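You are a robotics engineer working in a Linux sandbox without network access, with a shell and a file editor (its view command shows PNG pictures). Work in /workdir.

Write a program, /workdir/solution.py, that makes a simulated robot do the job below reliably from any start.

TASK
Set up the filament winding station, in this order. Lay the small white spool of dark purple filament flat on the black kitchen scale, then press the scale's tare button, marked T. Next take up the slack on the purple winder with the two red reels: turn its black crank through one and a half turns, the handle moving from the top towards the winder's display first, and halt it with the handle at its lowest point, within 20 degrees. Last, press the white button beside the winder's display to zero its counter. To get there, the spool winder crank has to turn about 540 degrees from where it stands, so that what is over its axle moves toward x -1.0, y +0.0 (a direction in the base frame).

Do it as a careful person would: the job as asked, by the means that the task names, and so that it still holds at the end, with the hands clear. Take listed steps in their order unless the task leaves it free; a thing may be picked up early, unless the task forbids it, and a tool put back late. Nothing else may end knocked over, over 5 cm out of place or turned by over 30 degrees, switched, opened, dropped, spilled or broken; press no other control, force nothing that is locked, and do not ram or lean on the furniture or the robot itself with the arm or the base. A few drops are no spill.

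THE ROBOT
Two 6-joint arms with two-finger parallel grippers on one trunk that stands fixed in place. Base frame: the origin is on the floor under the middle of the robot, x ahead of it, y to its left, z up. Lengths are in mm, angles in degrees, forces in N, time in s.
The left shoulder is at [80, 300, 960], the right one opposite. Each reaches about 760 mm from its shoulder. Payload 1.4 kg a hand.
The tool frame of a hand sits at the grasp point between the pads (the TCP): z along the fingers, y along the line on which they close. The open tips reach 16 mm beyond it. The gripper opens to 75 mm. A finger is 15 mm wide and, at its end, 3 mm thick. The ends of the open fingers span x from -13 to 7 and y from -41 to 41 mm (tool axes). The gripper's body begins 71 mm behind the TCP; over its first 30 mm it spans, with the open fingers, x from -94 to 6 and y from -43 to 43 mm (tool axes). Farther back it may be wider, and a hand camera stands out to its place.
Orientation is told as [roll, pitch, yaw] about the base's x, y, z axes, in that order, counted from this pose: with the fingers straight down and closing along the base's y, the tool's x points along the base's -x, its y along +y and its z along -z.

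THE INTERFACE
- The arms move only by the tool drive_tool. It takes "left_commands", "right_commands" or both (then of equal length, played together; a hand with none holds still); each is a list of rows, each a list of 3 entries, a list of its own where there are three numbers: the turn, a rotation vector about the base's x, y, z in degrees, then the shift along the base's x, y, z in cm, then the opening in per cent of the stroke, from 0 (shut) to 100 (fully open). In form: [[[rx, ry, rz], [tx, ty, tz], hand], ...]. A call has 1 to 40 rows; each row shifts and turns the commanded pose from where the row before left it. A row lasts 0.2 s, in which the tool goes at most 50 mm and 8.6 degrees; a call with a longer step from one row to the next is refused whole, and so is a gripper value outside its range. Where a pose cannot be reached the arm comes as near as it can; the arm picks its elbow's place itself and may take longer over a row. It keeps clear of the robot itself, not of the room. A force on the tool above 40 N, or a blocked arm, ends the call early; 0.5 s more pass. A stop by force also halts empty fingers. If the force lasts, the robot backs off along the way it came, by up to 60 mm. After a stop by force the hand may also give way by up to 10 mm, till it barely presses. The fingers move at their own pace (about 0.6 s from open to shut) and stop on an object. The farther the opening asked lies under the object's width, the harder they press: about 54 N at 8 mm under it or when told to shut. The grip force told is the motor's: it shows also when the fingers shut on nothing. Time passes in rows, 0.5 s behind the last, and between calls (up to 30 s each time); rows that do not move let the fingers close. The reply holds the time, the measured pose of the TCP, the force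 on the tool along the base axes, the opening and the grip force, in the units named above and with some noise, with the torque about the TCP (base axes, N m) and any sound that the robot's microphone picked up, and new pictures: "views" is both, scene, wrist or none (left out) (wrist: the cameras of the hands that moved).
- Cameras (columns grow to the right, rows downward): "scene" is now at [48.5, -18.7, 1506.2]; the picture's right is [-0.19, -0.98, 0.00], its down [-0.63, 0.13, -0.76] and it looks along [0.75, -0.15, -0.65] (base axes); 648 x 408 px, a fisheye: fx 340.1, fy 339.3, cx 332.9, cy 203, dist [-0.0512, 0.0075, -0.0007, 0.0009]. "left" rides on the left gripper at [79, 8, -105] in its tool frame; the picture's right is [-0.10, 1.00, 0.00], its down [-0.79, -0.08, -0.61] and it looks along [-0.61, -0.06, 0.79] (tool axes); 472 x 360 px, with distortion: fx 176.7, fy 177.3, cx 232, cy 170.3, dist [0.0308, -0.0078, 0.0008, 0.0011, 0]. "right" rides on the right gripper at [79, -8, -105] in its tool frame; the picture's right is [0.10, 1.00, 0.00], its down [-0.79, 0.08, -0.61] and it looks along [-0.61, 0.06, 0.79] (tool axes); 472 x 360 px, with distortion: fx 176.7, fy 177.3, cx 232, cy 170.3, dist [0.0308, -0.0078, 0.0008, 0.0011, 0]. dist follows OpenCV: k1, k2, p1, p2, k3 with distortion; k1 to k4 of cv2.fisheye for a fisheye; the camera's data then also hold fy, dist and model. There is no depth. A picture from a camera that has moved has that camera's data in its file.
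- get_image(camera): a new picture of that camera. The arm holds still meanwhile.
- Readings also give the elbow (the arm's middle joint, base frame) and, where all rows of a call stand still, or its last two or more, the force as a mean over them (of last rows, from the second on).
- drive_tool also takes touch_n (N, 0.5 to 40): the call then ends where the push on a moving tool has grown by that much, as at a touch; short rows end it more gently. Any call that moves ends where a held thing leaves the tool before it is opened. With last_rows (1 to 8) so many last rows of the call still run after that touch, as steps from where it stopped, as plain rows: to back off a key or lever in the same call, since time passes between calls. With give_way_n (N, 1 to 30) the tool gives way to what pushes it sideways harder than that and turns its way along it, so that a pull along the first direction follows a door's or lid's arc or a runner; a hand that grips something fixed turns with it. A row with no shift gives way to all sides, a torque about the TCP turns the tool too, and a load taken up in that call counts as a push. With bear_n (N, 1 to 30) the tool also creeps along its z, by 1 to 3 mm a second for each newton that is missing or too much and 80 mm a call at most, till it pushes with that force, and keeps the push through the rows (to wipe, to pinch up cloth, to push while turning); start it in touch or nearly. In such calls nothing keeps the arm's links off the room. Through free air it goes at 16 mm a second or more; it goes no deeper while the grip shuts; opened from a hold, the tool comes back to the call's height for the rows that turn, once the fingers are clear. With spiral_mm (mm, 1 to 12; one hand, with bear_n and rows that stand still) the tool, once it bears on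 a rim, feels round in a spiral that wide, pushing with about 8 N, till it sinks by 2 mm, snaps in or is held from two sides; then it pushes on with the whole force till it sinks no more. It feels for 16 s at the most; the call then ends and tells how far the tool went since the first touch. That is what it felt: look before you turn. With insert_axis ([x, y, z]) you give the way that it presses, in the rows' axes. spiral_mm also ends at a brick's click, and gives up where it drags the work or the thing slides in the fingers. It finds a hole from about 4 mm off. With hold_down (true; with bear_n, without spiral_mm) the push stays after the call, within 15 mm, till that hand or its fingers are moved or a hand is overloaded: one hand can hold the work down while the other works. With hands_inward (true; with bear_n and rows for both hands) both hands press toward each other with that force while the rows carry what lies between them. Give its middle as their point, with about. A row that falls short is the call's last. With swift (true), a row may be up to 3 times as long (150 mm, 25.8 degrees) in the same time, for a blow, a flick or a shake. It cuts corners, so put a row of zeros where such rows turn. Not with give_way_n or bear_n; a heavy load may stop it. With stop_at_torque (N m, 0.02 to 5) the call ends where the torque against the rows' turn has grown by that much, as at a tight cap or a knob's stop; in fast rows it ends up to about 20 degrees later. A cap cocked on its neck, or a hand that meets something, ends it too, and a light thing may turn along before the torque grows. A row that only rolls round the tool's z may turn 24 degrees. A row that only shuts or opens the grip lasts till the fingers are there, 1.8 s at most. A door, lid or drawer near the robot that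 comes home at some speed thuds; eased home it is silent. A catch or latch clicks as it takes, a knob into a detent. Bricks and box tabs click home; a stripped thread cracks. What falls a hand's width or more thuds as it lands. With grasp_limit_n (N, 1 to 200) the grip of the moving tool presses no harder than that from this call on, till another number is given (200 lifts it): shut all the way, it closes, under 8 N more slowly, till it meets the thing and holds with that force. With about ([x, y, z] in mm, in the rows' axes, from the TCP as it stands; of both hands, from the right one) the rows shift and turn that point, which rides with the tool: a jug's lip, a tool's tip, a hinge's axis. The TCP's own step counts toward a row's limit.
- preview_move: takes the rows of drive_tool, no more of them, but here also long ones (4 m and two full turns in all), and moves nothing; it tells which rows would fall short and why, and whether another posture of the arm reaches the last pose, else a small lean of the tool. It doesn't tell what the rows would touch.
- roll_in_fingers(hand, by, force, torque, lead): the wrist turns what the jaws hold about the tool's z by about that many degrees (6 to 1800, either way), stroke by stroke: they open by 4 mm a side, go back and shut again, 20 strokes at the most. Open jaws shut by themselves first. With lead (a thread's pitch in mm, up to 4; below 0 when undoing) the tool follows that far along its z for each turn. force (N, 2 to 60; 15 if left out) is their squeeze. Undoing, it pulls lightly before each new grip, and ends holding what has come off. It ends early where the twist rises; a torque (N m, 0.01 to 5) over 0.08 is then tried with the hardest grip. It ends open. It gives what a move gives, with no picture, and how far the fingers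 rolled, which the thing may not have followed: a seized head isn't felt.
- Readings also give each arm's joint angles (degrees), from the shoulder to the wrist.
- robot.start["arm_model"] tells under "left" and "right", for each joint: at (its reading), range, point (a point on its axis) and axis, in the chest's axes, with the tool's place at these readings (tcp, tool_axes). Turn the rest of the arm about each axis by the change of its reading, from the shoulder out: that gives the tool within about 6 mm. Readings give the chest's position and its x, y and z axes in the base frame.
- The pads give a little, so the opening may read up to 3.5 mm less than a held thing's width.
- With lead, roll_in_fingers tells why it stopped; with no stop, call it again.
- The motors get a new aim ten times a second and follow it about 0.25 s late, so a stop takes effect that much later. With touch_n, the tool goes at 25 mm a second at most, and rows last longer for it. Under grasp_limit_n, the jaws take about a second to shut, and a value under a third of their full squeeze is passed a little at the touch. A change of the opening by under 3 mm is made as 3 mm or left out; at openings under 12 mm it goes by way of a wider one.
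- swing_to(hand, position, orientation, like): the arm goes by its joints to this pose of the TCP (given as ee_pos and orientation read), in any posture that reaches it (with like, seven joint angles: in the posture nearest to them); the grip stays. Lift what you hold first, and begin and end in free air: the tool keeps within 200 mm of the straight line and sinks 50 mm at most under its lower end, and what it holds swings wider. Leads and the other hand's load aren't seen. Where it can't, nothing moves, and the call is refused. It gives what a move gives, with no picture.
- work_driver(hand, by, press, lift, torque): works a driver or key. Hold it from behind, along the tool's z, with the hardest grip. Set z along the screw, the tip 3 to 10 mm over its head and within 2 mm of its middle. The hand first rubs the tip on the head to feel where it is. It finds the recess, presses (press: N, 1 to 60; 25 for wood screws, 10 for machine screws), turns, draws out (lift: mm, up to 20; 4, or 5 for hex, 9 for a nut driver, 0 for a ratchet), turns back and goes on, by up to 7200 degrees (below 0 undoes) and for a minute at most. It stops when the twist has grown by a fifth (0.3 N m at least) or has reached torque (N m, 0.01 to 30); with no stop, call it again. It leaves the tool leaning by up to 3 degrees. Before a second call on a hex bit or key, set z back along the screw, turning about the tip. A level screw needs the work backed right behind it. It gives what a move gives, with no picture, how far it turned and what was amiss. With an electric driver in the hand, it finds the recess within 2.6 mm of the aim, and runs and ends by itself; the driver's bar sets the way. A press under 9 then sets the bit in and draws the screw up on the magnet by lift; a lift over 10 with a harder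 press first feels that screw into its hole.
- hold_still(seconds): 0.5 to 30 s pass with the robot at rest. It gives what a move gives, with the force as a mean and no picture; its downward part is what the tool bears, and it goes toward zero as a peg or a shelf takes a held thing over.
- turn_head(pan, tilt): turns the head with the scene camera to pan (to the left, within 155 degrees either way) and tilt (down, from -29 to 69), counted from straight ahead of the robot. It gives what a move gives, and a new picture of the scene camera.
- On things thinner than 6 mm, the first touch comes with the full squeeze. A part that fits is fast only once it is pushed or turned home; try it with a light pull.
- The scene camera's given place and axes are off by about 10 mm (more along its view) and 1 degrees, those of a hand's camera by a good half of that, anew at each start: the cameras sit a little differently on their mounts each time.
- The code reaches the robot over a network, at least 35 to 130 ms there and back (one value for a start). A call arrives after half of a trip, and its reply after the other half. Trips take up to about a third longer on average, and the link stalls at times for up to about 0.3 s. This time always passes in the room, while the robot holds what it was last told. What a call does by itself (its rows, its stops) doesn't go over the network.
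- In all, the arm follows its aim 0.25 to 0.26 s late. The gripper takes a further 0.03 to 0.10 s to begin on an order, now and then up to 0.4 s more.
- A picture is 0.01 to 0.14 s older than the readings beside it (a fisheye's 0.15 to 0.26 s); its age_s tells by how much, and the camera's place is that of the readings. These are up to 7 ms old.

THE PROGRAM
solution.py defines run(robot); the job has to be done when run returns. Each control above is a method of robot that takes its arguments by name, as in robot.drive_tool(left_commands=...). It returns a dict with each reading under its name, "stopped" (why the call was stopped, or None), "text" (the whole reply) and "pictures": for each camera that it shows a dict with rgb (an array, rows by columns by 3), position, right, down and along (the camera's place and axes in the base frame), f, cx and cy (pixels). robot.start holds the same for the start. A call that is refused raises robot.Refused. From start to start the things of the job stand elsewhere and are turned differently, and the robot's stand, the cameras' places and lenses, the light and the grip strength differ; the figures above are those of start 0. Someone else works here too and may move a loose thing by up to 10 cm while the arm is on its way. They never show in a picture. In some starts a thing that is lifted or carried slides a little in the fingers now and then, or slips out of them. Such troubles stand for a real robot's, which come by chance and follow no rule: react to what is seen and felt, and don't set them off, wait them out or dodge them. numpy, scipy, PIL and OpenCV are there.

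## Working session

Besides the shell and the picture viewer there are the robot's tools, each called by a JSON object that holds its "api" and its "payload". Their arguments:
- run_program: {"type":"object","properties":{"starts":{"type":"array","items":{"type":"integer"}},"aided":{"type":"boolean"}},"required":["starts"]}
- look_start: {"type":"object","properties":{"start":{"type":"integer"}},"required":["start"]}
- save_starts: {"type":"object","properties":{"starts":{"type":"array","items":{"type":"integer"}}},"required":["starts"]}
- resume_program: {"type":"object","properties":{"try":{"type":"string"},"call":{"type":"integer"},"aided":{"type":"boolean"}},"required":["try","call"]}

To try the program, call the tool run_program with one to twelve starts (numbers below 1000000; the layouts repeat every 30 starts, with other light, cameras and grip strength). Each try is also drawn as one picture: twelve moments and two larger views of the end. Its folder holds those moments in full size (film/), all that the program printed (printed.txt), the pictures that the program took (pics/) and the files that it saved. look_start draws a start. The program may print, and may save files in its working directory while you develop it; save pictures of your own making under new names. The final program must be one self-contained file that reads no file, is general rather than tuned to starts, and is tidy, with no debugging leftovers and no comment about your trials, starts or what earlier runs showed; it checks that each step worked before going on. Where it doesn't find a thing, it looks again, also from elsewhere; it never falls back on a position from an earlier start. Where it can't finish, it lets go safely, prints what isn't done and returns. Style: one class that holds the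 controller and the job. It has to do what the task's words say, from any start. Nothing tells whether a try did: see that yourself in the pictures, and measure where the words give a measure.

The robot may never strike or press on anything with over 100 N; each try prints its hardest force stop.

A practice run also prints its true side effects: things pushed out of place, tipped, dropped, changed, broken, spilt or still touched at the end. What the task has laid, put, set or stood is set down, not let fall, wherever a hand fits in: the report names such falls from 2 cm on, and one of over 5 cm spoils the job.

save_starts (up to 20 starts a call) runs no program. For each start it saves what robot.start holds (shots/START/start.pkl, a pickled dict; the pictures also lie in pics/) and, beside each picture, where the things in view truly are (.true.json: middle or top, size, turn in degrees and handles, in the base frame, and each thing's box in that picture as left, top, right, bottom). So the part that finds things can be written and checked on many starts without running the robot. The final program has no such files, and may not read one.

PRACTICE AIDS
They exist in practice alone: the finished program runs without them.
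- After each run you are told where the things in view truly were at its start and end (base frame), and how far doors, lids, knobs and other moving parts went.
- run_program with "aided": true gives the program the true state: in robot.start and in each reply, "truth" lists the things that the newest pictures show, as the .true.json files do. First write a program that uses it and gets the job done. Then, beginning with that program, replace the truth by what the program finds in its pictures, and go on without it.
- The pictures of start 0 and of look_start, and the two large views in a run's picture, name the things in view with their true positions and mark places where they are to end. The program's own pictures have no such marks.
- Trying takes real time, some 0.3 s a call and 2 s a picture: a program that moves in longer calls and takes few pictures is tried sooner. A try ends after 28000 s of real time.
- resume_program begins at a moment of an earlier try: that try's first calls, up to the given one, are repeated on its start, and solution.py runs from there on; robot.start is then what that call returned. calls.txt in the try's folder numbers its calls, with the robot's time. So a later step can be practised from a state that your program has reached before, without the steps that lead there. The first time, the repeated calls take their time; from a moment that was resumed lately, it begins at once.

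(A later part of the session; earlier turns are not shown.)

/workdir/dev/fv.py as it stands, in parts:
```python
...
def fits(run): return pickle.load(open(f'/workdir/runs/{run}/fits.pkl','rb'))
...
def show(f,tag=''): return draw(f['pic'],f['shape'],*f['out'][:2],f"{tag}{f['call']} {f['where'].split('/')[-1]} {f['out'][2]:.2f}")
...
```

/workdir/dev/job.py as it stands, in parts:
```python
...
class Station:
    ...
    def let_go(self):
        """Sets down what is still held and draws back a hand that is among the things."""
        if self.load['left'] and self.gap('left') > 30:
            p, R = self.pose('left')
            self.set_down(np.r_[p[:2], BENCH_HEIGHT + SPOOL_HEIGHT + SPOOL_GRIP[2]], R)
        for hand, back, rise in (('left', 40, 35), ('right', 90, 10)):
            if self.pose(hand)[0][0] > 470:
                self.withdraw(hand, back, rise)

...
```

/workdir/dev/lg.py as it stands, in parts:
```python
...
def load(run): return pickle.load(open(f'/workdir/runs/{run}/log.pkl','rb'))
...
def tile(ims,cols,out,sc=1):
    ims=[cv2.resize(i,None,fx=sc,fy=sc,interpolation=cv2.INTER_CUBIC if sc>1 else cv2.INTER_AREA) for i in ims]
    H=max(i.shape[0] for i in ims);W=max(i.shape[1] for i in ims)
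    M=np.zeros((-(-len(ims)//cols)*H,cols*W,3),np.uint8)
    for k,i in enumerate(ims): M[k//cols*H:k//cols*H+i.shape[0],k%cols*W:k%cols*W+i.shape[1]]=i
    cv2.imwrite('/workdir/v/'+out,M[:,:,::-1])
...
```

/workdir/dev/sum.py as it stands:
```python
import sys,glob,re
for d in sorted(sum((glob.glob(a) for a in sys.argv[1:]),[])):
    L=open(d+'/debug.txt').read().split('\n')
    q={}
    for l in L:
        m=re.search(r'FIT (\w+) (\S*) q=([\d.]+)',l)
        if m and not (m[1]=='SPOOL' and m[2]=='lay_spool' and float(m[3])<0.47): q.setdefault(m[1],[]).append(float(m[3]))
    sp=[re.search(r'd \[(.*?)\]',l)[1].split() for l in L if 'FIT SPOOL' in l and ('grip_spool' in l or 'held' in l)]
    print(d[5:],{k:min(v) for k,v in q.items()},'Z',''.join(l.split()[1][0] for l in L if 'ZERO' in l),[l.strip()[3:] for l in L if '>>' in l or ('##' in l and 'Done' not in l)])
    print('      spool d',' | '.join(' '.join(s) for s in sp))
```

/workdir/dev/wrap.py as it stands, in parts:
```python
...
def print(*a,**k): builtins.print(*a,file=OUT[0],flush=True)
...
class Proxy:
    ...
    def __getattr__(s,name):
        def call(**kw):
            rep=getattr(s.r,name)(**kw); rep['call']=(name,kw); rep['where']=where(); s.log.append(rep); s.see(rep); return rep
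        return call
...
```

{"api": "run_program", "payload": {"starts": [2,33,65,97,129,160], "aided": true}}

```text
start 2: the program ran to its end; ended at 100 s after 64 calls; force stops 0; side effects: none; picture: runs/016_start2/film.png
truly, at the start (base frame, mm): part-used spool middle [548.0, 28.0, 881.0], turned 154.0 degrees; kitchen scale pan top [638.0, 250.0, 878.0], turned -90.0 degrees; spool winder crank middle [650.0, -136.0, 993.0], turned to 0.0 degrees (shut 0.0, open 360.0); spool winder zero button middle [502.0, -175.0, 900.0], slid to -0.0 (shut 0.0, open 3.0); kitchen scale middle [620.0, 250.0, 869.0], turned -90.0 degrees; model turret middle [550.0, 580.0, 883.0], turned 0.0 degrees; drying bench third drawer middle [680.0, 396.0, 733.0], slid to 0.0 (shut 0.0, open 330.0); printed knob middle [650.0, 580.0, 874.0], turned 0.0 degrees; drying bench fourth drawer middle [680.0, -31.0, 733.0], slid to 0.0 (shut 0.0, open 330.0); turntable scanner start button middle [812.0, 145.0, 895.0], slid to -0.0 (shut 0.0, open 3.0)
truly, at the end (base frame, mm): part-used spool middle [640.0, 249.0, 899.0], turned 152.0 degrees; kitchen scale tare button middle [534.0, 195.0, 879.0], slid to -0.0 (shut 0.0, open 2.0); spool winder crank middle [650.0, -136.0, 993.0], turned to 0.0 degrees (shut 0.0, open 360.0); model turret middle [550.0, 580.0, 883.0], turned 0.0 degrees; dark gel tin middle [540.0, 695.0, 870.0], turned -80.0 degrees; printed knob middle [650.0, 580.0, 874.0], turned 0.0 degrees; load bracket middle [615.0, 670.0, 882.0], turned -70.0 degrees; load bracket middle [615.0, 750.0, 882.0], turned -90.0 degrees; kitchen scale middle [620.0, 250.0, 869.0], turned -90.0 degrees; lab oven heat dial middle [694.0,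 720.0, 990.0], turned to 0.0 degrees (shut 0.0, open 180.0); lab oven start button middle [700.0, 720.0, 920.0], slid to -0.0 (shut 0.0, open 3.0)
truly, parts that move: spool winder crank turns from 0 (shut) to 360 (open) degrees: 0 at the start, 0 to 0 on the way, 0 at the end; spool winder zero button slides from 0 (shut) to 3 (open) mm: -0 at the start, -0 to -0 on the way, -0 at the end; drying bench third drawer slides from 0 (shut) to 330 (open) mm: 0 at the start, 0 to 0 on the way, 0 at the end; drying bench fourth drawer slides from 0 (shut) to 330 (open) mm: 0 at the start, 0 to 0 on the way, 0 at the end; turntable scanner start button slides from 0 (shut) to 3 (open) mm: -0 at the start, -0 to -0 on the way, -0 at the end; lab oven heat dial turns from 0 (shut) to 180 (open) degrees: 0 at the start, 0 to 0 on the way, 0 at the end; lab oven start button slides from 0 (shut) to 3 (open) mm: -0 at the start, -0 to -0 on the way, -0 at the end; turntable scanner table turns from 0 (shut) to 360 (open) degrees: -0 at the start, -0 to -0 on the way, -0 at the end
SLIP 0.15 stopped in row 16 (left hand): the held thing left the tool; the commanded pose is now the measured one 31.5 0.0
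Could not lay the spool on the scale yet: the left arm was stopped: stopped in row 16 (left hand): the held thing left the tool; the commanded pose is now the measured one
Done: lay the spool on the scale
Done: tare the scale
Done: turn the crank
Done: zero the counter

start 33: the program ran to its end; ended at 62 s after 41 calls; force stops 0; side effects: none; picture: runs/016_start33/film.png
truly, at the start (base frame, mm): part-used spool middle [562.0, 67.0, 881.0], turned -65.0 degrees; kitchen scale pan top [638.0, 300.0, 878.0], turned -90.0 degrees; kitchen scale tare button middle [534.0, 245.0, 879.0], slid to -0.0 (shut 0.0, open 2.0); spool winder crank middle [650.0, -86.0, 993.0], turned to 0.0 degrees (shut 0.0, open 360.0); spool winder zero button middle [502.0, -125.0, 900.0], slid to -0.0 (shut 0.0, open 3.0); kitchen scale middle [620.0, 300.0, 869.0], turned -90.0 degrees; drying bench third drawer middle [680.0, 446.0, 733.0], slid to 0.0 (shut 0.0, open 330.0); model turret middle [550.0, 630.0, 883.0], turned 0.0 degrees; printed knob middle [650.0, 630.0, 874.0], turned 0.0 degrees; drying bench fourth drawer middle [680.0, 19.0, 733.0], slid to 0.0 (shut 0.0, open 330.0)
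truly, at the end (base frame, mm): part-used spool middle [640.0, 301.0, 899.0], turned -60.0 degrees; kitchen scale tare button middle [534.0, 245.0, 879.0], slid to -0.0 (shut 0.0, open 2.0); spool winder crank middle [650.0, -86.0, 993.0], turned to 0.0 degrees (shut 0.0, open 360.0); model turret middle [550.0, 630.0, 883.0], turned 0.0 degrees; printed knob middle [650.0, 630.0, 874.0], turned 0.0 degrees; kitchen scale middle [620.0, 300.0, 869.0], turned -90.0 degrees; load bracket middle [615.0, 720.0, 882.0], turned -70.0 degrees; load bracket middle [615.0, 800.0, 882.0], turned -90.0 degrees; drying bench third drawer middle [680.0, 446.0, 733.0], slid to 0.0 (shut 0.0, open 330.0)
truly, parts that move: kitchen scale tare button slides from 0 (shut) to 2 (open) mm: -0 at the start, -0 to 1.3 on the way, -0 at the end; spool winder crank turns from 0 (shut) to 360 (open) degrees: 0 at the start, 0 to 0 on the way, 0 at the end; spool winder zero button slides from 0 (shut) to 3 (open) mm: -0 at the start, -0 to -0 on the way, -0 at the end; drying bench third drawer slides from 0 (shut) to 330 (open) mm: 0 at the start, 0 to 0 on the way, 0 at the end; drying bench fourth drawer slides from 0 (shut) to 330 (open) mm: 0 at the start, 0 to 0 on the way, 0 at the end; turntable scanner table turns from 0 (shut) to 360 (open) degrees: -0 at the start, -0 to -0 on the way, -0 at the end; right spare dry box lid turns from 0 (shut) to 115 (open) degrees: -0 at the start, -0 to -0 on the way, -0 at the end; turntable scanner start button slides from 0 (shut) to 3 (open) mm: -0 at the start, -0 to -0 on the way, -0 at the end
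SLIP 0.3 None 47.3 6.1
Done: lay the spool on the scale
Done: tare the scale
Done: turn the crank
Done: zero the counter

start 65: the program ran to its end; ended at 59 s after 42 calls; force stops 0; side effects: none; picture: runs/016_start65/film.png
truly, at the start (base frame, mm): part-used spool middle [584.0, 64.0, 881.0], turned 161.0 degrees; kitchen scale pan top [638.0, 250.0, 878.0], turned -90.0 degrees; spool winder crank middle [650.0, -136.0, 993.0], turned to 0.0 degrees (shut 0.0, open 360.0); spool winder zero button middle [502.0, -175.0, 900.0], slid to -0.0 (shut 0.0, open 3.0); kitchen scale middle [620.0, 250.0, 869.0], turned -90.0 degrees; model turret middle [550.0, 580.0, 883.0], turned 0.0 degrees; drying bench third drawer middle [680.0, 396.0, 733.0], slid to 0.0 (shut 0.0, open 330.0); printed knob middle [650.0, 580.0, 874.0], turned 0.0 degrees; drying bench fourth drawer middle [680.0, -31.0, 733.0], slid to 0.0 (shut 0.0, open 330.0); load bracket middle [615.0, 670.0, 882.0], turned -70.0 degrees; turntable scanner start button middle [812.0, 145.0, 895.0], slid to -0.0 (shut 0.0, open 3.0)
truly, at the end (base frame, mm): part-used spool middle [634.0, 254.0, 899.0], turned 171.0 degrees; kitchen scale tare button middle [534.0, 195.0, 879.0], slid to -0.0 (shut 0.0, open 2.0); spool winder crank middle [650.0, -136.0, 993.0], turned to 0.0 degrees (shut 0.0, open 360.0); model turret middle [550.0, 580.0, 883.0], turned 0.0 degrees; dark gel tin middle [540.0, 695.0, 870.0], turned -80.0 degrees; load bracket middle [615.0, 670.0, 882.0], turned -70.0 degrees; printed knob middle [650.0, 580.0, 874.0], turned 0.0 degrees; load bracket middle [615.0, 750.0, 882.0], turned -90.0 degrees; kitchen scale middle [620.0, 250.0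, 869.0], turned -90.0 degrees; lab oven heat dial middle [694.0, 720.0, 990.0], turned to 0.0 degrees (shut 0.0, open 180.0); lab oven start button middle [700.0, 720.0, 920.0], slid to -0.0 (shut 0.0, open 3.0)
truly, parts that move: spool winder crank turns from 0 (shut) to 360 (open) degrees: 0 at the start, 0 to 0 on the way, 0 at the end; spool winder zero button slides from 0 (shut) to 3 (open) mm: -0 at the start, -0 to -0 on the way, -0 at the end; drying bench third drawer slides from 0 (shut) to 330 (open) mm: 0 at the start, 0 to 0 on the way, 0 at the end; drying bench fourth drawer slides from 0 (shut) to 330 (open) mm: 0 at the start, 0 to 0 on the way, 0 at the end; turntable scanner start button slides from 0 (shut) to 3 (open) mm: -0 at the start, -0 to -0 on the way, -0 at the end; lab oven heat dial turns from 0 (shut) to 180 (open) degrees: 0 at the start, 0 to 0 on the way, 0 at the end; lab oven start button slides from 0 (shut) to 3 (open) mm: -0 at the start, -0 to -0 on the way, -0 at the end; right spare dry box lid turns from 0 (shut) to 115 (open) degrees: -0 at the start, -0 to -0 on the way, -0 at the end
SLIP 0.45 None 50.6 5.1
Done: lay the spool on the scale
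Done: tare the scale
Done: turn the crank
Done: zero the counter

start 97: the program ran to its end; ended at 57 s after 41 calls; force stops 0; side effects: none; picture: runs/016_start97/film.png
truly, at the start (base frame, mm): part-used spool middle [533.0, 72.0, 881.0], turned 85.0 degrees; kitchen scale pan top [638.0, 250.0, 878.0], turned -90.0 degrees; spool winder crank middle [650.0, -136.0, 993.0], turned to 0.0 degrees (shut 0.0, open 360.0); spool winder zero button middle [502.0, -175.0, 900.0], slid to -0.0 (shut 0.0, open 3.0); kitchen scale middle [620.0, 250.0, 869.0], turned -90.0 degrees; model turret middle [550.0, 580.0, 883.0], turned 0.0 degrees; drying bench third drawer middle [680.0, 396.0, 733.0], slid to 0.0 (shut 0.0, open 330.0); printed knob middle [650.0, 580.0, 874.0], turned 0.0 degrees; drying bench fourth drawer middle [680.0, -31.0, 733.0], slid to 0.0 (shut 0.0, open 330.0); turntable scanner start button middle [812.0, 145.0, 895.0], slid to -0.0 (shut 0.0, open 3.0); right spare dry box middle [820.0, 430.0, 986.0], turned -90.0 degrees
truly, at the end (base frame, mm): part-used spool middle [642.0, 245.0, 899.0], turned 88.0 degrees; kitchen scale tare button middle [534.0, 195.0, 879.0], slid to -0.0 (shut 0.0, open 2.0); spool winder crank middle [650.0, -136.0, 993.0], turned to 0.0 degrees (shut 0.0, open 360.0); model turret middle [550.0, 580.0, 883.0], turned 0.0 degrees; printed knob middle [650.0, 580.0, 874.0], turned 0.0 degrees; load bracket middle [615.0, 670.0, 882.0], turned -70.0 degrees; kitchen scale middle [620.0, 250.0, 869.0], turned -90.0 degrees; load bracket middle [615.0, 750.0, 882.0], turned -90.0 degrees; lab oven heat dial middle [694.0, 720.0, 990.0], turned to 0.0 degrees (shut 0.0, open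 180.0); drying bench third drawer middle [680.0, 396.0, 733.0], slid to 0.0 (shut 0.0, open 330.0); lab oven start button middle [700.0, 720.0, 920.0], slid to -0.0 (shut 0.0, open 3.0)
truly, parts that move: spool winder crank turns from 0 (shut) to 360 (open) degrees: 0 at the start, 0 to 0 on the way, 0 at the end; spool winder zero button slides from 0 (shut) to 3 (open) mm: -0 at the start, -0 to -0 on the way, -0 at the end; drying bench third drawer slides from 0 (shut) to 330 (open) mm: 0 at the start, 0 to 0 on the way, 0 at the end; drying bench fourth drawer slides from 0 (shut) to 330 (open) mm: 0 at the start, 0 to 0 on the way, 0 at the end; turntable scanner start button slides from 0 (shut) to 3 (open) mm: -0 at the start, -0 to -0 on the way, -0 at the end; lab oven heat dial turns from 0 (shut) to 180 (open) degrees: 0 at the start, 0 to 0 on the way, 0 at the end; lab oven start button slides from 0 (shut) to 3 (open) mm: -0 at the start, -0 to -0 on the way, -0 at the end; turntable scanner table turns from 0 (shut) to 360 (open) degrees: -0 at the start, -0 to -0 on the way, -0 at the end
SLIP 0.6 None 50.8 5.1
Done: lay the spool on the scale
Done: tare the scale
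Done: turn the crank
Done: zero the counter

start 129: the program ran to its end; ended at 59 s after 42 calls; force stops 0; side effects: none; picture: runs/016_start129/film.png
truly, at the start (base frame, mm): part-used spool middle [617.0, 33.0, 881.0], turned 50.0 degrees; kitchen scale pan top [638.0, 250.0, 878.0], turned -90.0 degrees; spool winder crank middle [650.0, -136.0, 993.0], turned to 0.0 degrees (shut 0.0, open 360.0); spool winder zero button middle [502.0, -175.0, 900.0], slid to -0.0 (shut 0.0, open 3.0); kitchen scale middle [620.0, 250.0, 869.0], turned -90.0 degrees; model turret middle [550.0, 580.0, 883.0], turned 0.0 degrees; drying bench third drawer middle [680.0, 396.0, 733.0], slid to 0.0 (shut 0.0, open 330.0); printed knob middle [650.0, 580.0, 874.0], turned 0.0 degrees; drying bench fourth drawer middle [680.0, -31.0, 733.0], slid to 0.0 (shut 0.0, open 330.0); turntable scanner start button middle [812.0, 145.0, 895.0], slid to -0.0 (shut 0.0, open 3.0)
truly, at the end (base frame, mm): part-used spool middle [630.0, 251.0, 899.0], turned 54.0 degrees; kitchen scale tare button middle [534.0, 195.0, 879.0], slid to -0.0 (shut 0.0, open 2.0); spool winder crank middle [650.0, -136.0, 993.0], turned to 0.0 degrees (shut 0.0, open 360.0); model turret middle [550.0, 580.0, 883.0], turned 0.0 degrees; dark gel tin middle [540.0, 695.0, 870.0], turned -80.0 degrees; printed knob middle [650.0, 580.0, 874.0], turned 0.0 degrees; load bracket middle [615.0, 670.0, 882.0], turned -70.0 degrees; load bracket middle [615.0, 750.0, 882.0], turned -90.0 degrees; kitchen scale middle [620.0, 250.0, 869.0], turned -90.0 degrees; lab oven heat dial middle [694.0, 720.0, 990.0], turned to 0.0 degrees (shut 0.0, open 180.0); lab oven start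 button middle [700.0, 720.0, 920.0], slid to -0.0 (shut 0.0, open 3.0)
truly, parts that move: spool winder crank turns from 0 (shut) to 360 (open) degrees: 0 at the start, 0 to 0 on the way, 0 at the end; spool winder zero button slides from 0 (shut) to 3 (open) mm: -0 at the start, -0 to -0 on the way, -0 at the end; drying bench third drawer slides from 0 (shut) to 330 (open) mm: 0 at the start, 0 to 0 on the way, 0 at the end; drying bench fourth drawer slides from 0 (shut) to 330 (open) mm: 0 at the start, 0 to 0 on the way, 0 at the end; turntable scanner start button slides from 0 (shut) to 3 (open) mm: -0 at the start, -0 to -0 on the way, -0 at the end; lab oven heat dial turns from 0 (shut) to 180 (open) degrees: 0 at the start, 0 to 0 on the way, 0 at the end; lab oven start button slides from 0 (shut) to 3 (open) mm: -0 at the start, -0 to -0 on the way, -0 at the end; right spare dry box lid turns from 0 (shut) to 115 (open) degrees: -0 at the start, -0 to -0 on the way, -0 at the end
SLIP 0.75 None 48.6 4.6
Done: lay the spool on the scale
Done: tare the scale
Done: turn the crank
Done: zero the counter

start 160: the program ran to its end; ended at 58 s after 42 calls; force stops 0; side effects: none; picture: runs/016_start160/film.png
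truly, at the start (base frame, mm): part-used spool middle [549.0, 100.0, 881.0], turned -156.0 degrees; kitchen scale pan top [638.0, 300.0, 878.0], turned -90.0 degrees; kitchen scale tare button middle [534.0, 245.0, 879.0], slid to -0.0 (shut 0.0, open 2.0); spool winder crank middle [650.0, -86.0, 993.0], turned to 0.0 degrees (shut 0.0, open 360.0); spool winder zero button middle [502.0, -125.0, 900.0], slid to -0.0 (shut 0.0, open 3.0); kitchen scale middle [620.0, 300.0, 869.0], turned -90.0 degrees; drying bench third drawer middle [680.0, 446.0, 733.0], slid to 0.0 (shut 0.0, open 330.0); drying bench fourth drawer middle [680.0, 19.0, 733.0], slid to 0.0 (shut 0.0, open 330.0)
truly, at the end (base frame, mm): part-used spool middle [642.0, 294.0, 899.0], turned -151.0 degrees; kitchen scale tare button middle [534.0, 245.0, 879.0], slid to -0.0 (shut 0.0, open 2.0); spool winder crank middle [650.0, -86.0, 993.0], turned to 0.0 degrees (shut 0.0, open 360.0); spool winder zero button middle [502.0, -125.0, 900.0], slid to -0.0 (shut 0.0, open 3.0); model turret middle [550.0, 630.0, 883.0], turned 0.0 degrees; printed knob middle [650.0, 630.0, 874.0], turned 0.0 degrees; kitchen scale middle [620.0, 300.0, 869.0], turned -90.0 degrees; load bracket middle [615.0, 720.0, 882.0], turned -70.0 degrees; drying bench third drawer middle [680.0, 446.0, 733.0], slid to 0.0 (shut 0.0, open 330.0); load bracket middle [615.0, 800.0, 882.0], turned -90.0 degrees
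truly, parts that move: kitchen scale tare button slides from 0 (shut) to 2 (open) mm: -0 at the start, -0 to 2 on the way, -0 at the end; spool winder crank turns from 0 (shut) to 360 (open) degrees: 0 at the start, 0 to 0 on the way, 0 at the end; spool winder zero button slides from 0 (shut) to 3 (open) mm: -0 at the start, -0 to -0 on the way, -0 at the end; drying bench third drawer slides from 0 (shut) to 330 (open) mm: 0 at the start, 0 to 0 on the way, 0 at the end; drying bench fourth drawer slides from 0 (shut) to 330 (open) mm: 0 at the start, 0 to 0 on the way, 0 at the end; turntable scanner table turns from 0 (shut) to 360 (open) degrees: -0 at the start, -0 to -0 on the way, -0 at the end; right spare dry box lid turns from 0 (shut) to 115 (open) degrees: -0 at the start, -0 to -0 on the way, -0 at the end; turntable scanner start button slides from 0 (shut) to 3 (open) mm: -0 at the start, -0 to -0 on the way, -0 at the end
SLIP 0.9 None 50.5 5.1
Done: lay the spool on the scale
Done: tare the scale
Done: turn the crank
Done: zero the counter
```

```bash
cd /workdir; python3 dev/sum.py 'runs/016_*' | cut -c1-260; sed -n '/stopped in row/,$p' runs/016_start2/debug.txt | grep -v tips | cut -c1-200 | head -24; grep -hE "held_spool" runs/016_start{33,65,97,129,160}/debug.txt | grep SPOOL | awk 'NR%3==0' | cut -c1-200
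sed -i "s/self.gap('left') > 30/self.gap('left') > 40/" dev/job.py
cat > dev/exp.py <<'E'
"""fault injection: the spool is let fall part way through the carry"""
import sys,os,re; sys.path.insert(0,'/workdir/dev')
import wrap, job, numpy as np
from job import *
def run(robot):
    start=int(re.search(r'start(\d+)',os.getcwd())[1])
    frac={0:.25,1:.35,2:.45,3:.55,4:.68,5:.85}[(start//30)%6]
    def setup(S,P):
        st={'n':0}; real=P.__getattr__('drive_tool')
        def drive_tool(**kw):
            rows=kw.get('left_commands')
            if st['n']==0 and rows and S.load['left'] and sum(r[1][1] for r in rows)>10:
                st['n']=1; k=max(1,int(len(rows)*frac))
                real(left_commands=rows[:k]); z=[0,0,0]
                real(left_commands=[[z,z,100]]*3+[[z,[0,0,1],100]]*3)
                rep=real(left_commands=[[z,z,0]]*4)
                rep['stopped']='the held thing left the tool (emulated)'
                print('SLIP',frac,rep['left_finger_gap'],[(t['centre'],t['tilt']) for t in P.r.get_image(camera='scene').get('truth',[]) if 'part-used' in t['name']]); return rep
            return real(**kw)
        P.drive_tool=drive_tool
        S.wind=S.zero=lambda:None
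    wrap.run(robot,setup)
E
```

```text
016_start129 {'SCALE': 0.92, 'SPOOL': 0.25, 'tips': 0.45} Z T ['heard: click']
      spool d 3.8 3.1 -4.6 | 1.8 -1.7 0.1 | -2.6 1.7 0.9 | -2.4 1.8 0.7 | 2.3 0.3 -2.9
016_start160 {'SCALE': 0.94, 'SPOOL': 0.23, 'tips': 0.56} Z T ['heard: click']
      spool d -0.4 -5.5 3.2 | 0.1 5.8 1.6 | -0.4 3.7 0.4 | -0.1 3.2 -1.5 | 0.9 1.8 -6.8
016_start2 {'SCALE': 0.58, 'SPOOL': 0.24, 'tips': 0.65} Z T ['stopped in row 16 (left hand): the held thing left the tool; the commanded pose is now the measured one', 'Could not lay the spool on the scale yet: the left arm was stopped: stopped in row 16 (left
      spool d -6.4 11.2 1.6 | -1.2 0.2 -3. | -1. 2.7 -0.5 | -0.9 2.8 -0.5 | -11. 9.7 1.7 | -0.1 -1.5 -0.5 | -0.8 2.6 0.1 | -0.6 2.4 -0.7 | -0.1 2.9 -0.4
016_start33 {'SCALE': 0.87, 'SPOOL': 0.31, 'tips': 0.51} Z T ['heard: click']
      spool d 7.6 10. 1. | 1. 0.2 -1.3 | -1.4 1.4 -2.8 | -1.5 1.4 -2.5 | 0.8 1. -5.8
016_start65 {'SCALE': 0.86, 'SPOOL': 0.28, 'tips': 0.44} Z T ['heard: click']
      spool d 18. -6.4 4.1 | 0.2 -2.7 -3.7 | -1.9 2.9 0.3 | -2. 2.9 0.5 | 5.3 0.4 -10.5
016_start97 {'SCALE': 0.92, 'SPOOL': 0.27, 'tips': 0.51} Z T ['heard: click']
      spool d -19.9 -15.4 16.8 | 1. 4.3 1.8 | 1.4 2.8 1.7 | 1.8 2.5 0.3 | 1.4 1.9 -0.9
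   >> stopped in row 16 (left hand): the held thing left the tool; the commanded pose is now the measured one
 21 lay_spool/carry_spool/move [653.4 292.9 952.7] err [11.2 -1.2 27.6] [-0.7 -4.5 -0.1] F [2.2, -0.9, -0.6] gap 31.5 elbow 55.5
   ## Could not lay the spool on the scale yet: the left arm was stopped: stopped in row 16 (left hand): the held thing left the tool; the commanded pose is now the measured one
 22 let_go/set_down/ease [670.1 291.7 927.8] err [16.7 -1.2 34.8] [-0.6 -6.4 -0.3] F [0.2, -1.1, 1.6] gap 0.0 elbow 66.6
 23 let_go/set_down [668.6 293.9 924.4] err [15.2  1.  33.4] [-0.3 -5.8  0.2] F [-6.3, -0.4, 4.0] gap 0.0 elbow 66.6
   TRUTH part-used spool [639.0, 229.0, 899.0] -> [631.0, 200.0, 899.0] 152.0 0
 24 let_go/set_down/withdraw [669.1 298.2 922.1] gap 74.9 0.1
 25 let_go/set_down/withdraw/ease [637.9 300.6 980.3] err [-0.2  1.9 -2. ] [0.1 0.  0.3] F [4.6, -0.6, -1.0] gap 74.9 elbow 69.2
 26 let_go/withdraw/ease [ 608.4  301.8 1043.5] err [1.5 0.8 3. ] [-0.1 -0.5  0.3] F [-1.9, -0.2, -2.8] gap 74.9 elbow 66.3
 27 lay_spool/survey/park/move [ 431.1  301.4 1001.7] err [ 1.1 -0.4  1.7] [-0.5 -0.7  0. ] F [5.3, -0.7, 2.0] gap 74.9 elbow 96.8
 28 lay_spool/survey/park/move [320.2 500.  985.5] err [0.2 0.  0.5] [ 0.1 -0.1  0.4] F [-2.1, -3.1, -2.3] gap 74.9 elbow 80.7
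 29   FIT SCALE lay_spool/survey q=0.75 [649.3 241.1 875.8] d [ -0.7 241.1  -2.2] r [-0.  -0.  -0.1]
 30   FIT SPOOL lay_spool/survey q=0.91 [643.9 192.6 917.6] d [ -6.1 192.6  15.6] r [-0.8 -0.4  0. ]
 31 lay_spool/view_scale/move [515.3 204.8 982.6] err [ 1.  -1.3  1.8] [-0.1 -0.3 -0.1] F [-5.6, 1.6, -1.9] gap 74.9 elbow 72.1
 32   FIT SCALE lay_spool/view_scale q=0.85 [641.2 250.2 877.6] d [-8.1  9.1  1.9] r [-0.2 -0.4  0.1]
 32   FIT SPOOL lay_spool/spool_on_pan q=0.87 [632.3 200.6 920. ] d [ -8.3 -49.7   1.1] r [ 0.2  0.  -0. ]
 33 lay_spool/grip_spool/move [ 534.2  227.1 1002.8] err [ 0.3 -0.5  0.2] [0.1 0.3 0. ] F [-8.6, 1.6, -4.0] gap 74.9 elbow 64.6
 34   FIT SPOOL lay_spool/grip_spool q=0.85 [632.9 202.3 919.3] d [-11.    9.7   1.7] r [-0.1  0.  -0. ]
 35 lay_spool/grip_spool/move [618.8 249.6 959.2] err [0.9 0.3 1. ] [-0.2 -0.5 -0.1] F [4.1, -0.7, 1.5] gap 74.9 elbow 64.2
 36   FIT SPOOL lay_spool/grip_spool q=0.85 [632.8 200.8 918.8] d [-0.1 -1.5 -0.5] r [-0.7 -0.2  0. ]
 37 lay_spool/grip_spool/move [624.8 248.  934.4] err [-2.1  0.3 -2.8] [0.1 0.6 0.1] F [-1.5, -0.6, 1.2] gap 74.9 elbow 64.6
 38 lay_spool/grip_spool/ease [632.  247.2 909.9] err [-0.9 -0.5  0.7] [ 0.1 -0.2 -0.2] F [-5.1, -0.7, 1.6] gap 74.9 elbow 67.2
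 39 lay_spool/grip_spool [632.4 246.9 909.2] gap 50.8 56.8
   TRUTH part-used spool [631.0, 202.0, 899.0] -> [624.0, 203.0, 909.0] 152.0 1
 22   FIT SPOOL lay_spool/carry_spool/held_spool q=0.82 [644.4 303.3 937.5] d [ 0.8  1.  -5.8] r [  2.1 -10.9  -0. ]
 23   FIT SPOOL lay_spool/carry_spool/held_spool q=0.79 [650.4 245.7 932.6] d [  5.3   0.4 -10.5] r [  8.6 -12.4   0. ]
 22   FIT SPOOL lay_spool/carry_spool/held_spool q=0.85 [641.4 246.9 948.3] d [ 1.4  1.9 -0.9] r [ 0.4 -6.8  0. ]
 23   FIT SPOOL lay_spool/carry_spool/held_spool q=0.81 [642.3 253.8 938.3] d [ 2.3  0.3 -2.9] r [  3.5 -13.9  -0. ]
 22   FIT SPOOL lay_spool/carry_spool/held_spool q=0.74 [643.  294.8 944.2] d [ 0.9  1.8 -6.8] r [ 4.  -8.5 -0. ]
```

{"api": "run_program", "payload": {"starts": [6,33,65,97,129,160], "aided": true}}

```text
start 6: the program ran to its end; ended at 131 s after 85 calls; force stops 0; side effects: none; picture: runs/017_start6/film.png
truly, at the start (base frame, mm): part-used spool middle [658.0, 16.0, 881.0], turned -121.0 degrees; kitchen scale pan top [638.0, 250.0, 878.0], turned -90.0 degrees; spool winder crank middle [650.0, -136.0, 993.0], turned to 0.0 degrees (shut 0.0, open 360.0); kitchen scale middle [620.0, 250.0, 869.0], turned -90.0 degrees; model turret middle [550.0, 580.0, 883.0], turned 0.0 degrees; drying bench third drawer middle [680.0, 396.0, 733.0], slid to 0.0 (shut 0.0, open 330.0); printed knob middle [650.0, 580.0, 874.0], turned 0.0 degrees; drying bench fourth drawer middle [680.0, -31.0, 733.0], slid to 0.0 (shut 0.0, open 330.0); load bracket middle [615.0, 670.0, 882.0], turned -70.0 degrees; turntable scanner start button middle [812.0, 145.0, 895.0], slid to -0.0 (shut 0.0, open 3.0)
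truly, at the end (base frame, mm): part-used spool middle [639.0, 252.0, 899.0], turned -117.0 degrees; kitchen scale tare button middle [534.0, 195.0, 879.0], slid to -0.0 (shut 0.0, open 2.0); spool winder crank middle [650.0, -136.0, 993.0], turned to 0.0 degrees (shut 0.0, open 360.0); model turret middle [550.0, 580.0, 883.0], turned 0.0 degrees; dark gel tin middle [540.0, 695.0, 870.0], turned -80.0 degrees; load bracket middle [615.0, 670.0, 882.0], turned -70.0 degrees; printed knob middle [650.0, 580.0, 874.0], turned 0.0 degrees; load bracket middle [615.0, 750.0, 882.0], turned -90.0 degrees; kitchen scale middle [620.0, 250.0, 869.0], turned -90.0 degrees; lab oven heat dial middle [694.0, 720.0, 990.0], turned to 0.0 degrees (shut 0.0, open 180.0); lab oven start button middle [700.0, 720.0, 920.0], slid to -0.0 (shut 0.0, open 3.0)
truly, parts that move: spool winder crank turns from 0 (shut) to 360 (open) degrees: 0 at the start, 0 to 0 on the way, 0 at the end; drying bench third drawer slides from 0 (shut) to 330 (open) mm: 0 at the start, 0 to 0 on the way, 0 at the end; drying bench fourth drawer slides from 0 (shut) to 330 (open) mm: 0 at the start, 0 to 0 on the way, 0 at the end; turntable scanner start button slides from 0 (shut) to 3 (open) mm: -0 at the start, -0 to -0 on the way, -0 at the end; lab oven heat dial turns from 0 (shut) to 180 (open) degrees: 0 at the start, 0 to 0 on the way, 0 at the end; lab oven start button slides from 0 (shut) to 3 (open) mm: -0 at the start, -0 to -0 on the way, -0 at the end; right spare dry box lid turns from 0 (shut) to 115 (open) degrees: -0 at the start, -0 to -0 on the way, -0 at the end; turntable scanner table turns from 0 (shut) to 360 (open) degrees: -0 at the start, -0 to -0 on the way, -0 at the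 end
SLIP 0.25 0.0 [([586.0, 83.0, 881.0], 0)]
Could not lay the spool on the scale yet: the left arm was stopped: the held thing left the tool (emulated)
Done: lay the spool on the scale
Done: tare the scale
Done: turn the crank
Done: zero the counter

start 33: the program ran to its end; ended at 96 s after 63 calls; force stops 0; side effects: none; picture: runs/017_start33/film.png
truly, at the start (base frame, mm): part-used spool middle [562.0, 67.0, 881.0], turned -65.0 degrees; kitchen scale pan top [638.0, 300.0, 878.0], turned -90.0 degrees; kitchen scale tare button middle [534.0, 245.0, 879.0], slid to -0.0 (shut 0.0, open 2.0); spool winder crank middle [650.0, -86.0, 993.0], turned to 0.0 degrees (shut 0.0, open 360.0); spool winder zero button middle [502.0, -125.0, 900.0], slid to -0.0 (shut 0.0, open 3.0); kitchen scale middle [620.0, 300.0, 869.0], turned -90.0 degrees; drying bench third drawer middle [680.0, 446.0, 733.0], slid to 0.0 (shut 0.0, open 330.0); model turret middle [550.0, 630.0, 883.0], turned 0.0 degrees; printed knob middle [650.0, 630.0, 874.0], turned 0.0 degrees; drying bench fourth drawer middle [680.0, 19.0, 733.0], slid to 0.0 (shut 0.0, open 330.0)
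truly, at the end (base frame, mm): part-used spool middle [640.0, 302.0, 899.0], turned -70.0 degrees; kitchen scale tare button middle [534.0, 245.0, 879.0], slid to -0.0 (shut 0.0, open 2.0); spool winder crank middle [650.0, -86.0, 993.0], turned to 0.0 degrees (shut 0.0, open 360.0); model turret middle [550.0, 630.0, 883.0], turned 0.0 degrees; printed knob middle [650.0, 630.0, 874.0], turned 0.0 degrees; kitchen scale middle [620.0, 300.0, 869.0], turned -90.0 degrees; load bracket middle [615.0, 720.0, 882.0], turned -70.0 degrees; load bracket middle [615.0, 800.0, 882.0], turned -90.0 degrees; drying bench third drawer middle [680.0, 446.0, 733.0], slid to 0.0 (shut 0.0, open 330.0)
truly, parts that move: kitchen scale tare button slides from 0 (shut) to 2 (open) mm: -0 at the start, -0 to 1.9 on the way, -0 at the end; spool winder crank turns from 0 (shut) to 360 (open) degrees: 0 at the start, 0 to 0 on the way, 0 at the end; spool winder zero button slides from 0 (shut) to 3 (open) mm: -0 at the start, -0 to -0 on the way, -0 at the end; drying bench third drawer slides from 0 (shut) to 330 (open) mm: 0 at the start, 0 to 0 on the way, 0 at the end; drying bench fourth drawer slides from 0 (shut) to 330 (open) mm: 0 at the start, 0 to 0 on the way, 0 at the end; turntable scanner table turns from 0 (shut) to 360 (open) degrees: -0 at the start, -0 to -0 on the way, -0 at the end; right spare dry box lid turns from 0 (shut) to 115 (open) degrees: -0 at the start, -0 to -0 on the way, -0 at the end; turntable scanner start button slides from 0 (shut) to 3 (open) mm: -0 at the start, -0 to -0 on the way, -0 at the end
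SLIP 0.35 0.0 [([575.0, 139.0, 881.0], 0)]
Could not lay the spool on the scale yet: the left arm was stopped: the held thing left the tool (emulated)
Done: lay the spool on the scale
Done: tare the scale
Done: turn the crank
Done: zero the counter

start 65: the program ran to its end; ended at 89 s after 63 calls; force stops 0; side effects: none; picture: runs/017_start65/film.png
truly, at the start (base frame, mm): part-used spool middle [584.0, 64.0, 881.0], turned 161.0 degrees; kitchen scale pan top [638.0, 250.0, 878.0], turned -90.0 degrees; spool winder crank middle [650.0, -136.0, 993.0], turned to 0.0 degrees (shut 0.0, open 360.0); spool winder zero button middle [502.0, -175.0, 900.0], slid to -0.0 (shut 0.0, open 3.0); kitchen scale middle [620.0, 250.0, 869.0], turned -90.0 degrees; model turret middle [550.0, 580.0, 883.0], turned 0.0 degrees; drying bench third drawer middle [680.0, 396.0, 733.0], slid to 0.0 (shut 0.0, open 330.0); printed knob middle [650.0, 580.0, 874.0], turned 0.0 degrees; drying bench fourth drawer middle [680.0, -31.0, 733.0], slid to 0.0 (shut 0.0, open 330.0); load bracket middle [615.0, 670.0, 882.0], turned -70.0 degrees; turntable scanner start button middle [812.0, 145.0, 895.0], slid to -0.0 (shut 0.0, open 3.0)
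truly, at the end (base frame, mm): part-used spool middle [641.0, 251.0, 899.0], turned 162.0 degrees; kitchen scale tare button middle [534.0, 195.0, 879.0], slid to -0.0 (shut 0.0, open 2.0); spool winder crank middle [650.0, -136.0, 993.0], turned to 0.0 degrees (shut 0.0, open 360.0); model turret middle [550.0, 580.0, 883.0], turned 0.0 degrees; dark gel tin middle [540.0, 695.0, 870.0], turned -80.0 degrees; load bracket middle [615.0, 670.0, 882.0], turned -70.0 degrees; printed knob middle [650.0, 580.0, 874.0], turned 0.0 degrees; load bracket middle [615.0, 750.0, 882.0], turned -90.0 degrees; kitchen scale middle [620.0, 250.0, 869.0], turned -90.0 degrees; lab oven heat dial middle [694.0, 720.0, 990.0], turned to 0.0 degrees (shut 0.0, open 180.0); lab oven start button middle [700.0, 720.0, 920.0], slid to -0.0 (shut 0.0, open 3.0)
truly, parts that move: spool winder crank turns from 0 (shut) to 360 (open) degrees: 0 at the start, 0 to 0 on the way, 0 at the end; spool winder zero button slides from 0 (shut) to 3 (open) mm: -0 at the start, -0 to -0 on the way, -0 at the end; drying bench third drawer slides from 0 (shut) to 330 (open) mm: 0 at the start, 0 to 0 on the way, 0 at the end; drying bench fourth drawer slides from 0 (shut) to 330 (open) mm: 0 at the start, 0 to 0 on the way, 0 at the end; turntable scanner start button slides from 0 (shut) to 3 (open) mm: -0 at the start, -0 to -0 on the way, -0 at the end; lab oven heat dial turns from 0 (shut) to 180 (open) degrees: 0 at the start, 0 to 0 on the way, 0 at the end; lab oven start button slides from 0 (shut) to 3 (open) mm: -0 at the start, -0 to -0 on the way, -0 at the end; right spare dry box lid turns from 0 (shut) to 115 (open) degrees: -0 at the start, -0 to -0 on the way, -0 at the end
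SLIP 0.45 0.0 [([596.0, 126.0, 893.0], 10)]
Could not lay the spool on the scale yet: the left arm was stopped: the held thing left the tool (emulated)
Done: lay the spool on the scale
Done: tare the scale
Done: turn the crank
Done: zero the counter

start 97: the program ran to its end; ended at 89 s after 64 calls; force stops 0; side effects: none; picture: runs/017_start97/film.png
truly, at the start (base frame, mm): part-used spool middle [533.0, 72.0, 881.0], turned 85.0 degrees; kitchen scale pan top [638.0, 250.0, 878.0], turned -90.0 degrees; spool winder crank middle [650.0, -136.0, 993.0], turned to 0.0 degrees (shut 0.0, open 360.0); spool winder zero button middle [502.0, -175.0, 900.0], slid to -0.0 (shut 0.0, open 3.0); kitchen scale middle [620.0, 250.0, 869.0], turned -90.0 degrees; model turret middle [550.0, 580.0, 883.0], turned 0.0 degrees; drying bench third drawer middle [680.0, 396.0, 733.0], slid to 0.0 (shut 0.0, open 330.0); printed knob middle [650.0, 580.0, 874.0], turned 0.0 degrees; drying bench fourth drawer middle [680.0, -31.0, 733.0], slid to 0.0 (shut 0.0, open 330.0); turntable scanner start button middle [812.0, 145.0, 895.0], slid to -0.0 (shut 0.0, open 3.0); right spare dry box middle [820.0, 430.0, 986.0], turned -90.0 degrees
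truly, at the end (base frame, mm): part-used spool middle [642.0, 245.0, 899.0], turned 89.0 degrees; kitchen scale tare button middle [534.0, 195.0, 879.0], slid to -0.0 (shut 0.0, open 2.0); spool winder crank middle [650.0, -136.0, 993.0], turned to 0.0 degrees (shut 0.0, open 360.0); model turret middle [550.0, 580.0, 883.0], turned 0.0 degrees; printed knob middle [650.0, 580.0, 874.0], turned 0.0 degrees; load bracket middle [615.0, 670.0, 882.0], turned -70.0 degrees; kitchen scale middle [620.0, 250.0, 869.0], turned -90.0 degrees; load bracket middle [615.0, 750.0, 882.0], turned -90.0 degrees; lab oven heat dial middle [694.0, 720.0, 990.0], turned to 0.0 degrees (shut 0.0, open 180.0); lab oven start button middle [700.0, 720.0, 920.0], slid to -0.0 (shut 0.0, open 3.0); drying bench third drawer middle [680.0, 396.0, 733.0], slid to 0.0 (shut 0.0, open 330.0)
truly, parts that move: spool winder crank turns from 0 (shut) to 360 (open) degrees: 0 at the start, 0 to 0 on the way, 0 at the end; spool winder zero button slides from 0 (shut) to 3 (open) mm: -0 at the start, -0 to -0 on the way, -0 at the end; drying bench third drawer slides from 0 (shut) to 330 (open) mm: 0 at the start, 0 to 0 on the way, 0 at the end; drying bench fourth drawer slides from 0 (shut) to 330 (open) mm: 0 at the start, 0 to 0 on the way, 0 at the end; turntable scanner start button slides from 0 (shut) to 3 (open) mm: -0 at the start, -0 to -0 on the way, -0 at the end; lab oven heat dial turns from 0 (shut) to 180 (open) degrees: 0 at the start, 0 to 0 on the way, 0 at the end; lab oven start button slides from 0 (shut) to 3 (open) mm: -0 at the start, -0 to -0 on the way, -0 at the end; turntable scanner table turns from 0 (shut) to 360 (open) degrees: -0 at the start, -0 to -0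 on the way, -0 at the end
SLIP 0.55 0.0 [([580.0, 156.0, 897.0], 14)]
Could not lay the spool on the scale yet: the left arm was stopped: the held thing left the tool (emulated)
Done: lay the spool on the scale
Done: tare the scale
Done: turn the crank
Done: zero the counter

start 129: the program ran to its end; ended at 89 s after 63 calls; force stops 0; side effects: none; picture: runs/017_start129/film.png
truly, at the start (base frame, mm): part-used spool middle [617.0, 33.0, 881.0], turned 50.0 degrees; kitchen scale pan top [638.0, 250.0, 878.0], turned -90.0 degrees; spool winder crank middle [650.0, -136.0, 993.0], turned to 0.0 degrees (shut 0.0, open 360.0); spool winder zero button middle [502.0, -175.0, 900.0], slid to -0.0 (shut 0.0, open 3.0); kitchen scale middle [620.0, 250.0, 869.0], turned -90.0 degrees; model turret middle [550.0, 580.0, 883.0], turned 0.0 degrees; drying bench third drawer middle [680.0, 396.0, 733.0], slid to 0.0 (shut 0.0, open 330.0); printed knob middle [650.0, 580.0, 874.0], turned 0.0 degrees; drying bench fourth drawer middle [680.0, -31.0, 733.0], slid to 0.0 (shut 0.0, open 330.0); turntable scanner start button middle [812.0, 145.0, 895.0], slid to -0.0 (shut 0.0, open 3.0)
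truly, at the end (base frame, mm): part-used spool middle [639.0, 251.0, 899.0], turned 48.0 degrees; kitchen scale tare button middle [534.0, 195.0, 879.0], slid to -0.0 (shut 0.0, open 2.0); spool winder crank middle [650.0, -136.0, 993.0], turned to 0.0 degrees (shut 0.0, open 360.0); model turret middle [550.0, 580.0, 883.0], turned 0.0 degrees; dark gel tin middle [540.0, 695.0, 870.0], turned -80.0 degrees; printed knob middle [650.0, 580.0, 874.0], turned 0.0 degrees; load bracket middle [615.0, 670.0, 882.0], turned -70.0 degrees; load bracket middle [615.0, 750.0, 882.0], turned -90.0 degrees; kitchen scale middle [620.0, 250.0, 869.0], turned -90.0 degrees; lab oven heat dial middle [694.0, 720.0, 990.0], turned to 0.0 degrees (shut 0.0, open 180.0); lab oven start button middle [700.0, 720.0, 920.0], slid to -0.0 (shut 0.0, open 3.0)
truly, parts that move: spool winder crank turns from 0 (shut) to 360 (open) degrees: 0 at the start, 0 to 0 on the way, 0 at the end; spool winder zero button slides from 0 (shut) to 3 (open) mm: -0 at the start, -0 to -0 on the way, -0 at the end; drying bench third drawer slides from 0 (shut) to 330 (open) mm: 0 at the start, 0 to 0 on the way, 0 at the end; drying bench fourth drawer slides from 0 (shut) to 330 (open) mm: 0 at the start, 0 to 0 on the way, 0 at the end; turntable scanner start button slides from 0 (shut) to 3 (open) mm: -0 at the start, -0 to -0 on the way, -0 at the end; lab oven heat dial turns from 0 (shut) to 180 (open) degrees: 0 at the start, 0 to 0 on the way, 0 at the end; lab oven start button slides from 0 (shut) to 3 (open) mm: -0 at the start, -0 to -0 on the way, -0 at the end; right spare dry box lid turns from 0 (shut) to 115 (open) degrees: -0 at the start, -0 to -0 on the way, -0 at the end
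SLIP 0.68 0.0 [([628.0, 184.0, 899.0], 0)]
Could not lay the spool on the scale yet: the left arm was stopped: the held thing left the tool (emulated)
Done: lay the spool on the scale
Done: tare the scale
Done: turn the crank
Done: zero the counter

start 160: the program ran to its end; ended at 88 s after 63 calls; force stops 0; side effects: none; picture: runs/017_start160/film.png
truly, at the start (base frame, mm): part-used spool middle [549.0, 100.0, 881.0], turned -156.0 degrees; kitchen scale pan top [638.0, 300.0, 878.0], turned -90.0 degrees; kitchen scale tare button middle [534.0, 245.0, 879.0], slid to -0.0 (shut 0.0, open 2.0); spool winder crank middle [650.0, -86.0, 993.0], turned to 0.0 degrees (shut 0.0, open 360.0); spool winder zero button middle [502.0, -125.0, 900.0], slid to -0.0 (shut 0.0, open 3.0); kitchen scale middle [620.0, 300.0, 869.0], turned -90.0 degrees; drying bench third drawer middle [680.0, 446.0, 733.0], slid to 0.0 (shut 0.0, open 330.0); drying bench fourth drawer middle [680.0, 19.0, 733.0], slid to 0.0 (shut 0.0, open 330.0)
truly, at the end (base frame, mm): part-used spool middle [642.0, 295.0, 899.0], turned -154.0 degrees; kitchen scale tare button middle [534.0, 245.0, 879.0], slid to -0.0 (shut 0.0, open 2.0); spool winder crank middle [650.0, -86.0, 993.0], turned to 0.0 degrees (shut 0.0, open 360.0); spool winder zero button middle [502.0, -125.0, 900.0], slid to -0.0 (shut 0.0, open 3.0); model turret middle [550.0, 630.0, 883.0], turned 0.0 degrees; printed knob middle [650.0, 630.0, 874.0], turned 0.0 degrees; kitchen scale middle [620.0, 300.0, 869.0], turned -90.0 degrees; load bracket middle [615.0, 720.0, 882.0], turned -70.0 degrees; drying bench third drawer middle [680.0, 446.0, 733.0], slid to 0.0 (shut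 0.0, open 330.0); load bracket middle [615.0, 800.0, 882.0], turned -90.0 degrees
truly, parts that move: kitchen scale tare button slides from 0 (shut) to 2 (open) mm: -0 at the start, -0 to 1.1 on the way, -0 at the end; spool winder crank turns from 0 (shut) to 360 (open) degrees: 0 at the start, 0 to 0 on the way, 0 at the end; spool winder zero button slides from 0 (shut) to 3 (open) mm: -0 at the start, -0 to -0 on the way, -0 at the end; drying bench third drawer slides from 0 (shut) to 330 (open) mm: 0 at the start, 0 to 0 on the way, 0 at the end; drying bench fourth drawer slides from 0 (shut) to 330 (open) mm: 0 at the start, 0 to 0 on the way, 0 at the end; turntable scanner table turns from 0 (shut) to 360 (open) degrees: -0 at the start, -0 to -0 on the way, -0 at the end; right spare dry box lid turns from 0 (shut) to 115 (open) degrees: -0 at the start, -0 to -0 on the way, -0 at the end; turntable scanner start button slides from 0 (shut) to 3 (open) mm: -0 at the start, -0 to -0 on the way, -0 at the end
SLIP 0.85 0.0 [([625.0, 259.0, 899.0], 0)]
Could not lay the spool on the scale yet: the left arm was stopped: the held thing left the tool (emulated)
Done: lay the spool on the scale
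Done: tare the scale
Done: turn the crank
Done: zero the counter
```

```bash
cd /workdir; for d in runs/017_*; do echo "== $d"; sed -n '/Could not/,$p' $d/debug.txt | grep -E "FIT (SPOOL|SCALE)|ZERO" | sed -E 's/ +/ /g; s/lay_spool\///; s/carry_spool\///' | awk '{printf "%s:%s %s; ", $3,$4,$5} END{print ""}' | sed 's/q=//g' | cut -c1-700; done; python3 dev/fv.py 017_start97 SPOOL SCALE >/dev/null; python3 - <<'E'
import sys; sys.path.insert(0,'/workdir/dev')
from fv import *
ims=[]
for r in ('017_start97','017_start65','017_start129'):
    F=[f for f in fits(r) if f['call']>24][:6]
    ims+=[show(f) for f in F if 'spool_on_pan' not in f['where']][:4]
tile(ims,4,'a.png')
E
```

```text
== runs/017_start129
SCALE:survey 0.72; SPOOL:survey 0.92; SCALE:view_scale 0.85; SPOOL:spool_on_pan 0.23; SPOOL:grip_spool 0.89; SPOOL:grip_spool 0.84; SPOOL:held_spool 0.79; SPOOL:held_spool 0.80; SPOOL:held_spool 0.82; SCALE:view_scale 0.92; SPOOL:spool_on_pan 0.90; SCALE:tare/press 0.96; SCALE:tare/view_scale 0.92; SPOOL:tare/spool_on_pan 0.91; : ; 
== runs/017_start160
SCALE:survey 0.74; SPOOL:survey 0.91; SCALE:view_scale 0.86; SPOOL:spool_on_pan 0.89; SPOOL:grip_spool 0.86; SPOOL:grip_spool 0.78; SPOOL:held_spool 0.74; SPOOL:held_spool 0.77; SPOOL:held_spool 0.79; SCALE:view_scale 0.93; SPOOL:spool_on_pan 0.91; SCALE:tare/press 0.94; SCALE:tare/view_scale 0.94; SPOOL:tare/spool_on_pan 0.92; : ; 
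== runs/017_start33
SCALE:survey 0.84; SPOOL:survey 0.67; SCALE:view_scale 0.91; SPOOL:spool_on_pan 0.22; SPOOL:grip_spool 0.71; SPOOL:grip_spool 0.70; SPOOL:held_spool 0.76; SPOOL:held_spool 0.76; SPOOL:held_spool 0.77; SCALE:view_scale 0.95; SPOOL:spool_on_pan 0.85; SCALE:tare/press 0.96; SCALE:tare/view_scale 0.95; SPOOL:tare/spool_on_pan 0.87; : ; 
== runs/017_start6
SCALE:survey 0.89; SPOOL:survey 0.71; SCALE:view_scale 0.90; SPOOL:spool_on_pan 0.24; SPOOL:grip_spool 0.74; SPOOL:grip_spool 0.68; SPOOL:held_spool 0.72; SPOOL:held_spool 0.73; SPOOL:held_spool 0.73; SCALE:view_scale 0.95; SPOOL:spool_on_pan 0.87; SCALE:tare/press 0.95; SCALE:tare/view_scale 0.95; SPOOL:tare/spool_on_pan 0.88; : ; 
== runs/017_start65
SCALE:survey 0.76; SPOOL:survey 0.85; SCALE:view_scale 0.80; SPOOL:spool_on_pan 0.30; SPOOL:grip_spool 0.81; SPOOL:grip_spool 0.79; SPOOL:held_spool 0.73; SPOOL:held_spool 0.76; SPOOL:held_spool 0.76; SCALE:view_scale 0.96; SPOOL:spool_on_pan 0.91; SCALE:tare/press 0.96; SCALE:tare/view_scale 0.96; SPOOL:tare/spool_on_pan 0.91; : ; 
== runs/017_start97
SCALE:survey 0.70; SPOOL:survey 0.88; SCALE:view_scale 0.81; SPOOL:spool_on_pan 0.23; SPOOL:grip_spool 0.86; SPOOL:grip_spool 0.84; SPOOL:held_spool 0.76; SPOOL:held_spool 0.79; SPOOL:held_spool 0.80; SCALE:view_scale 0.90; SPOOL:spool_on_pan 0.89; SCALE:tare/press 0.92; SCALE:tare/view_scale 0.92; SPOOL:tare/spool_on_pan 0.90; : ; 
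```

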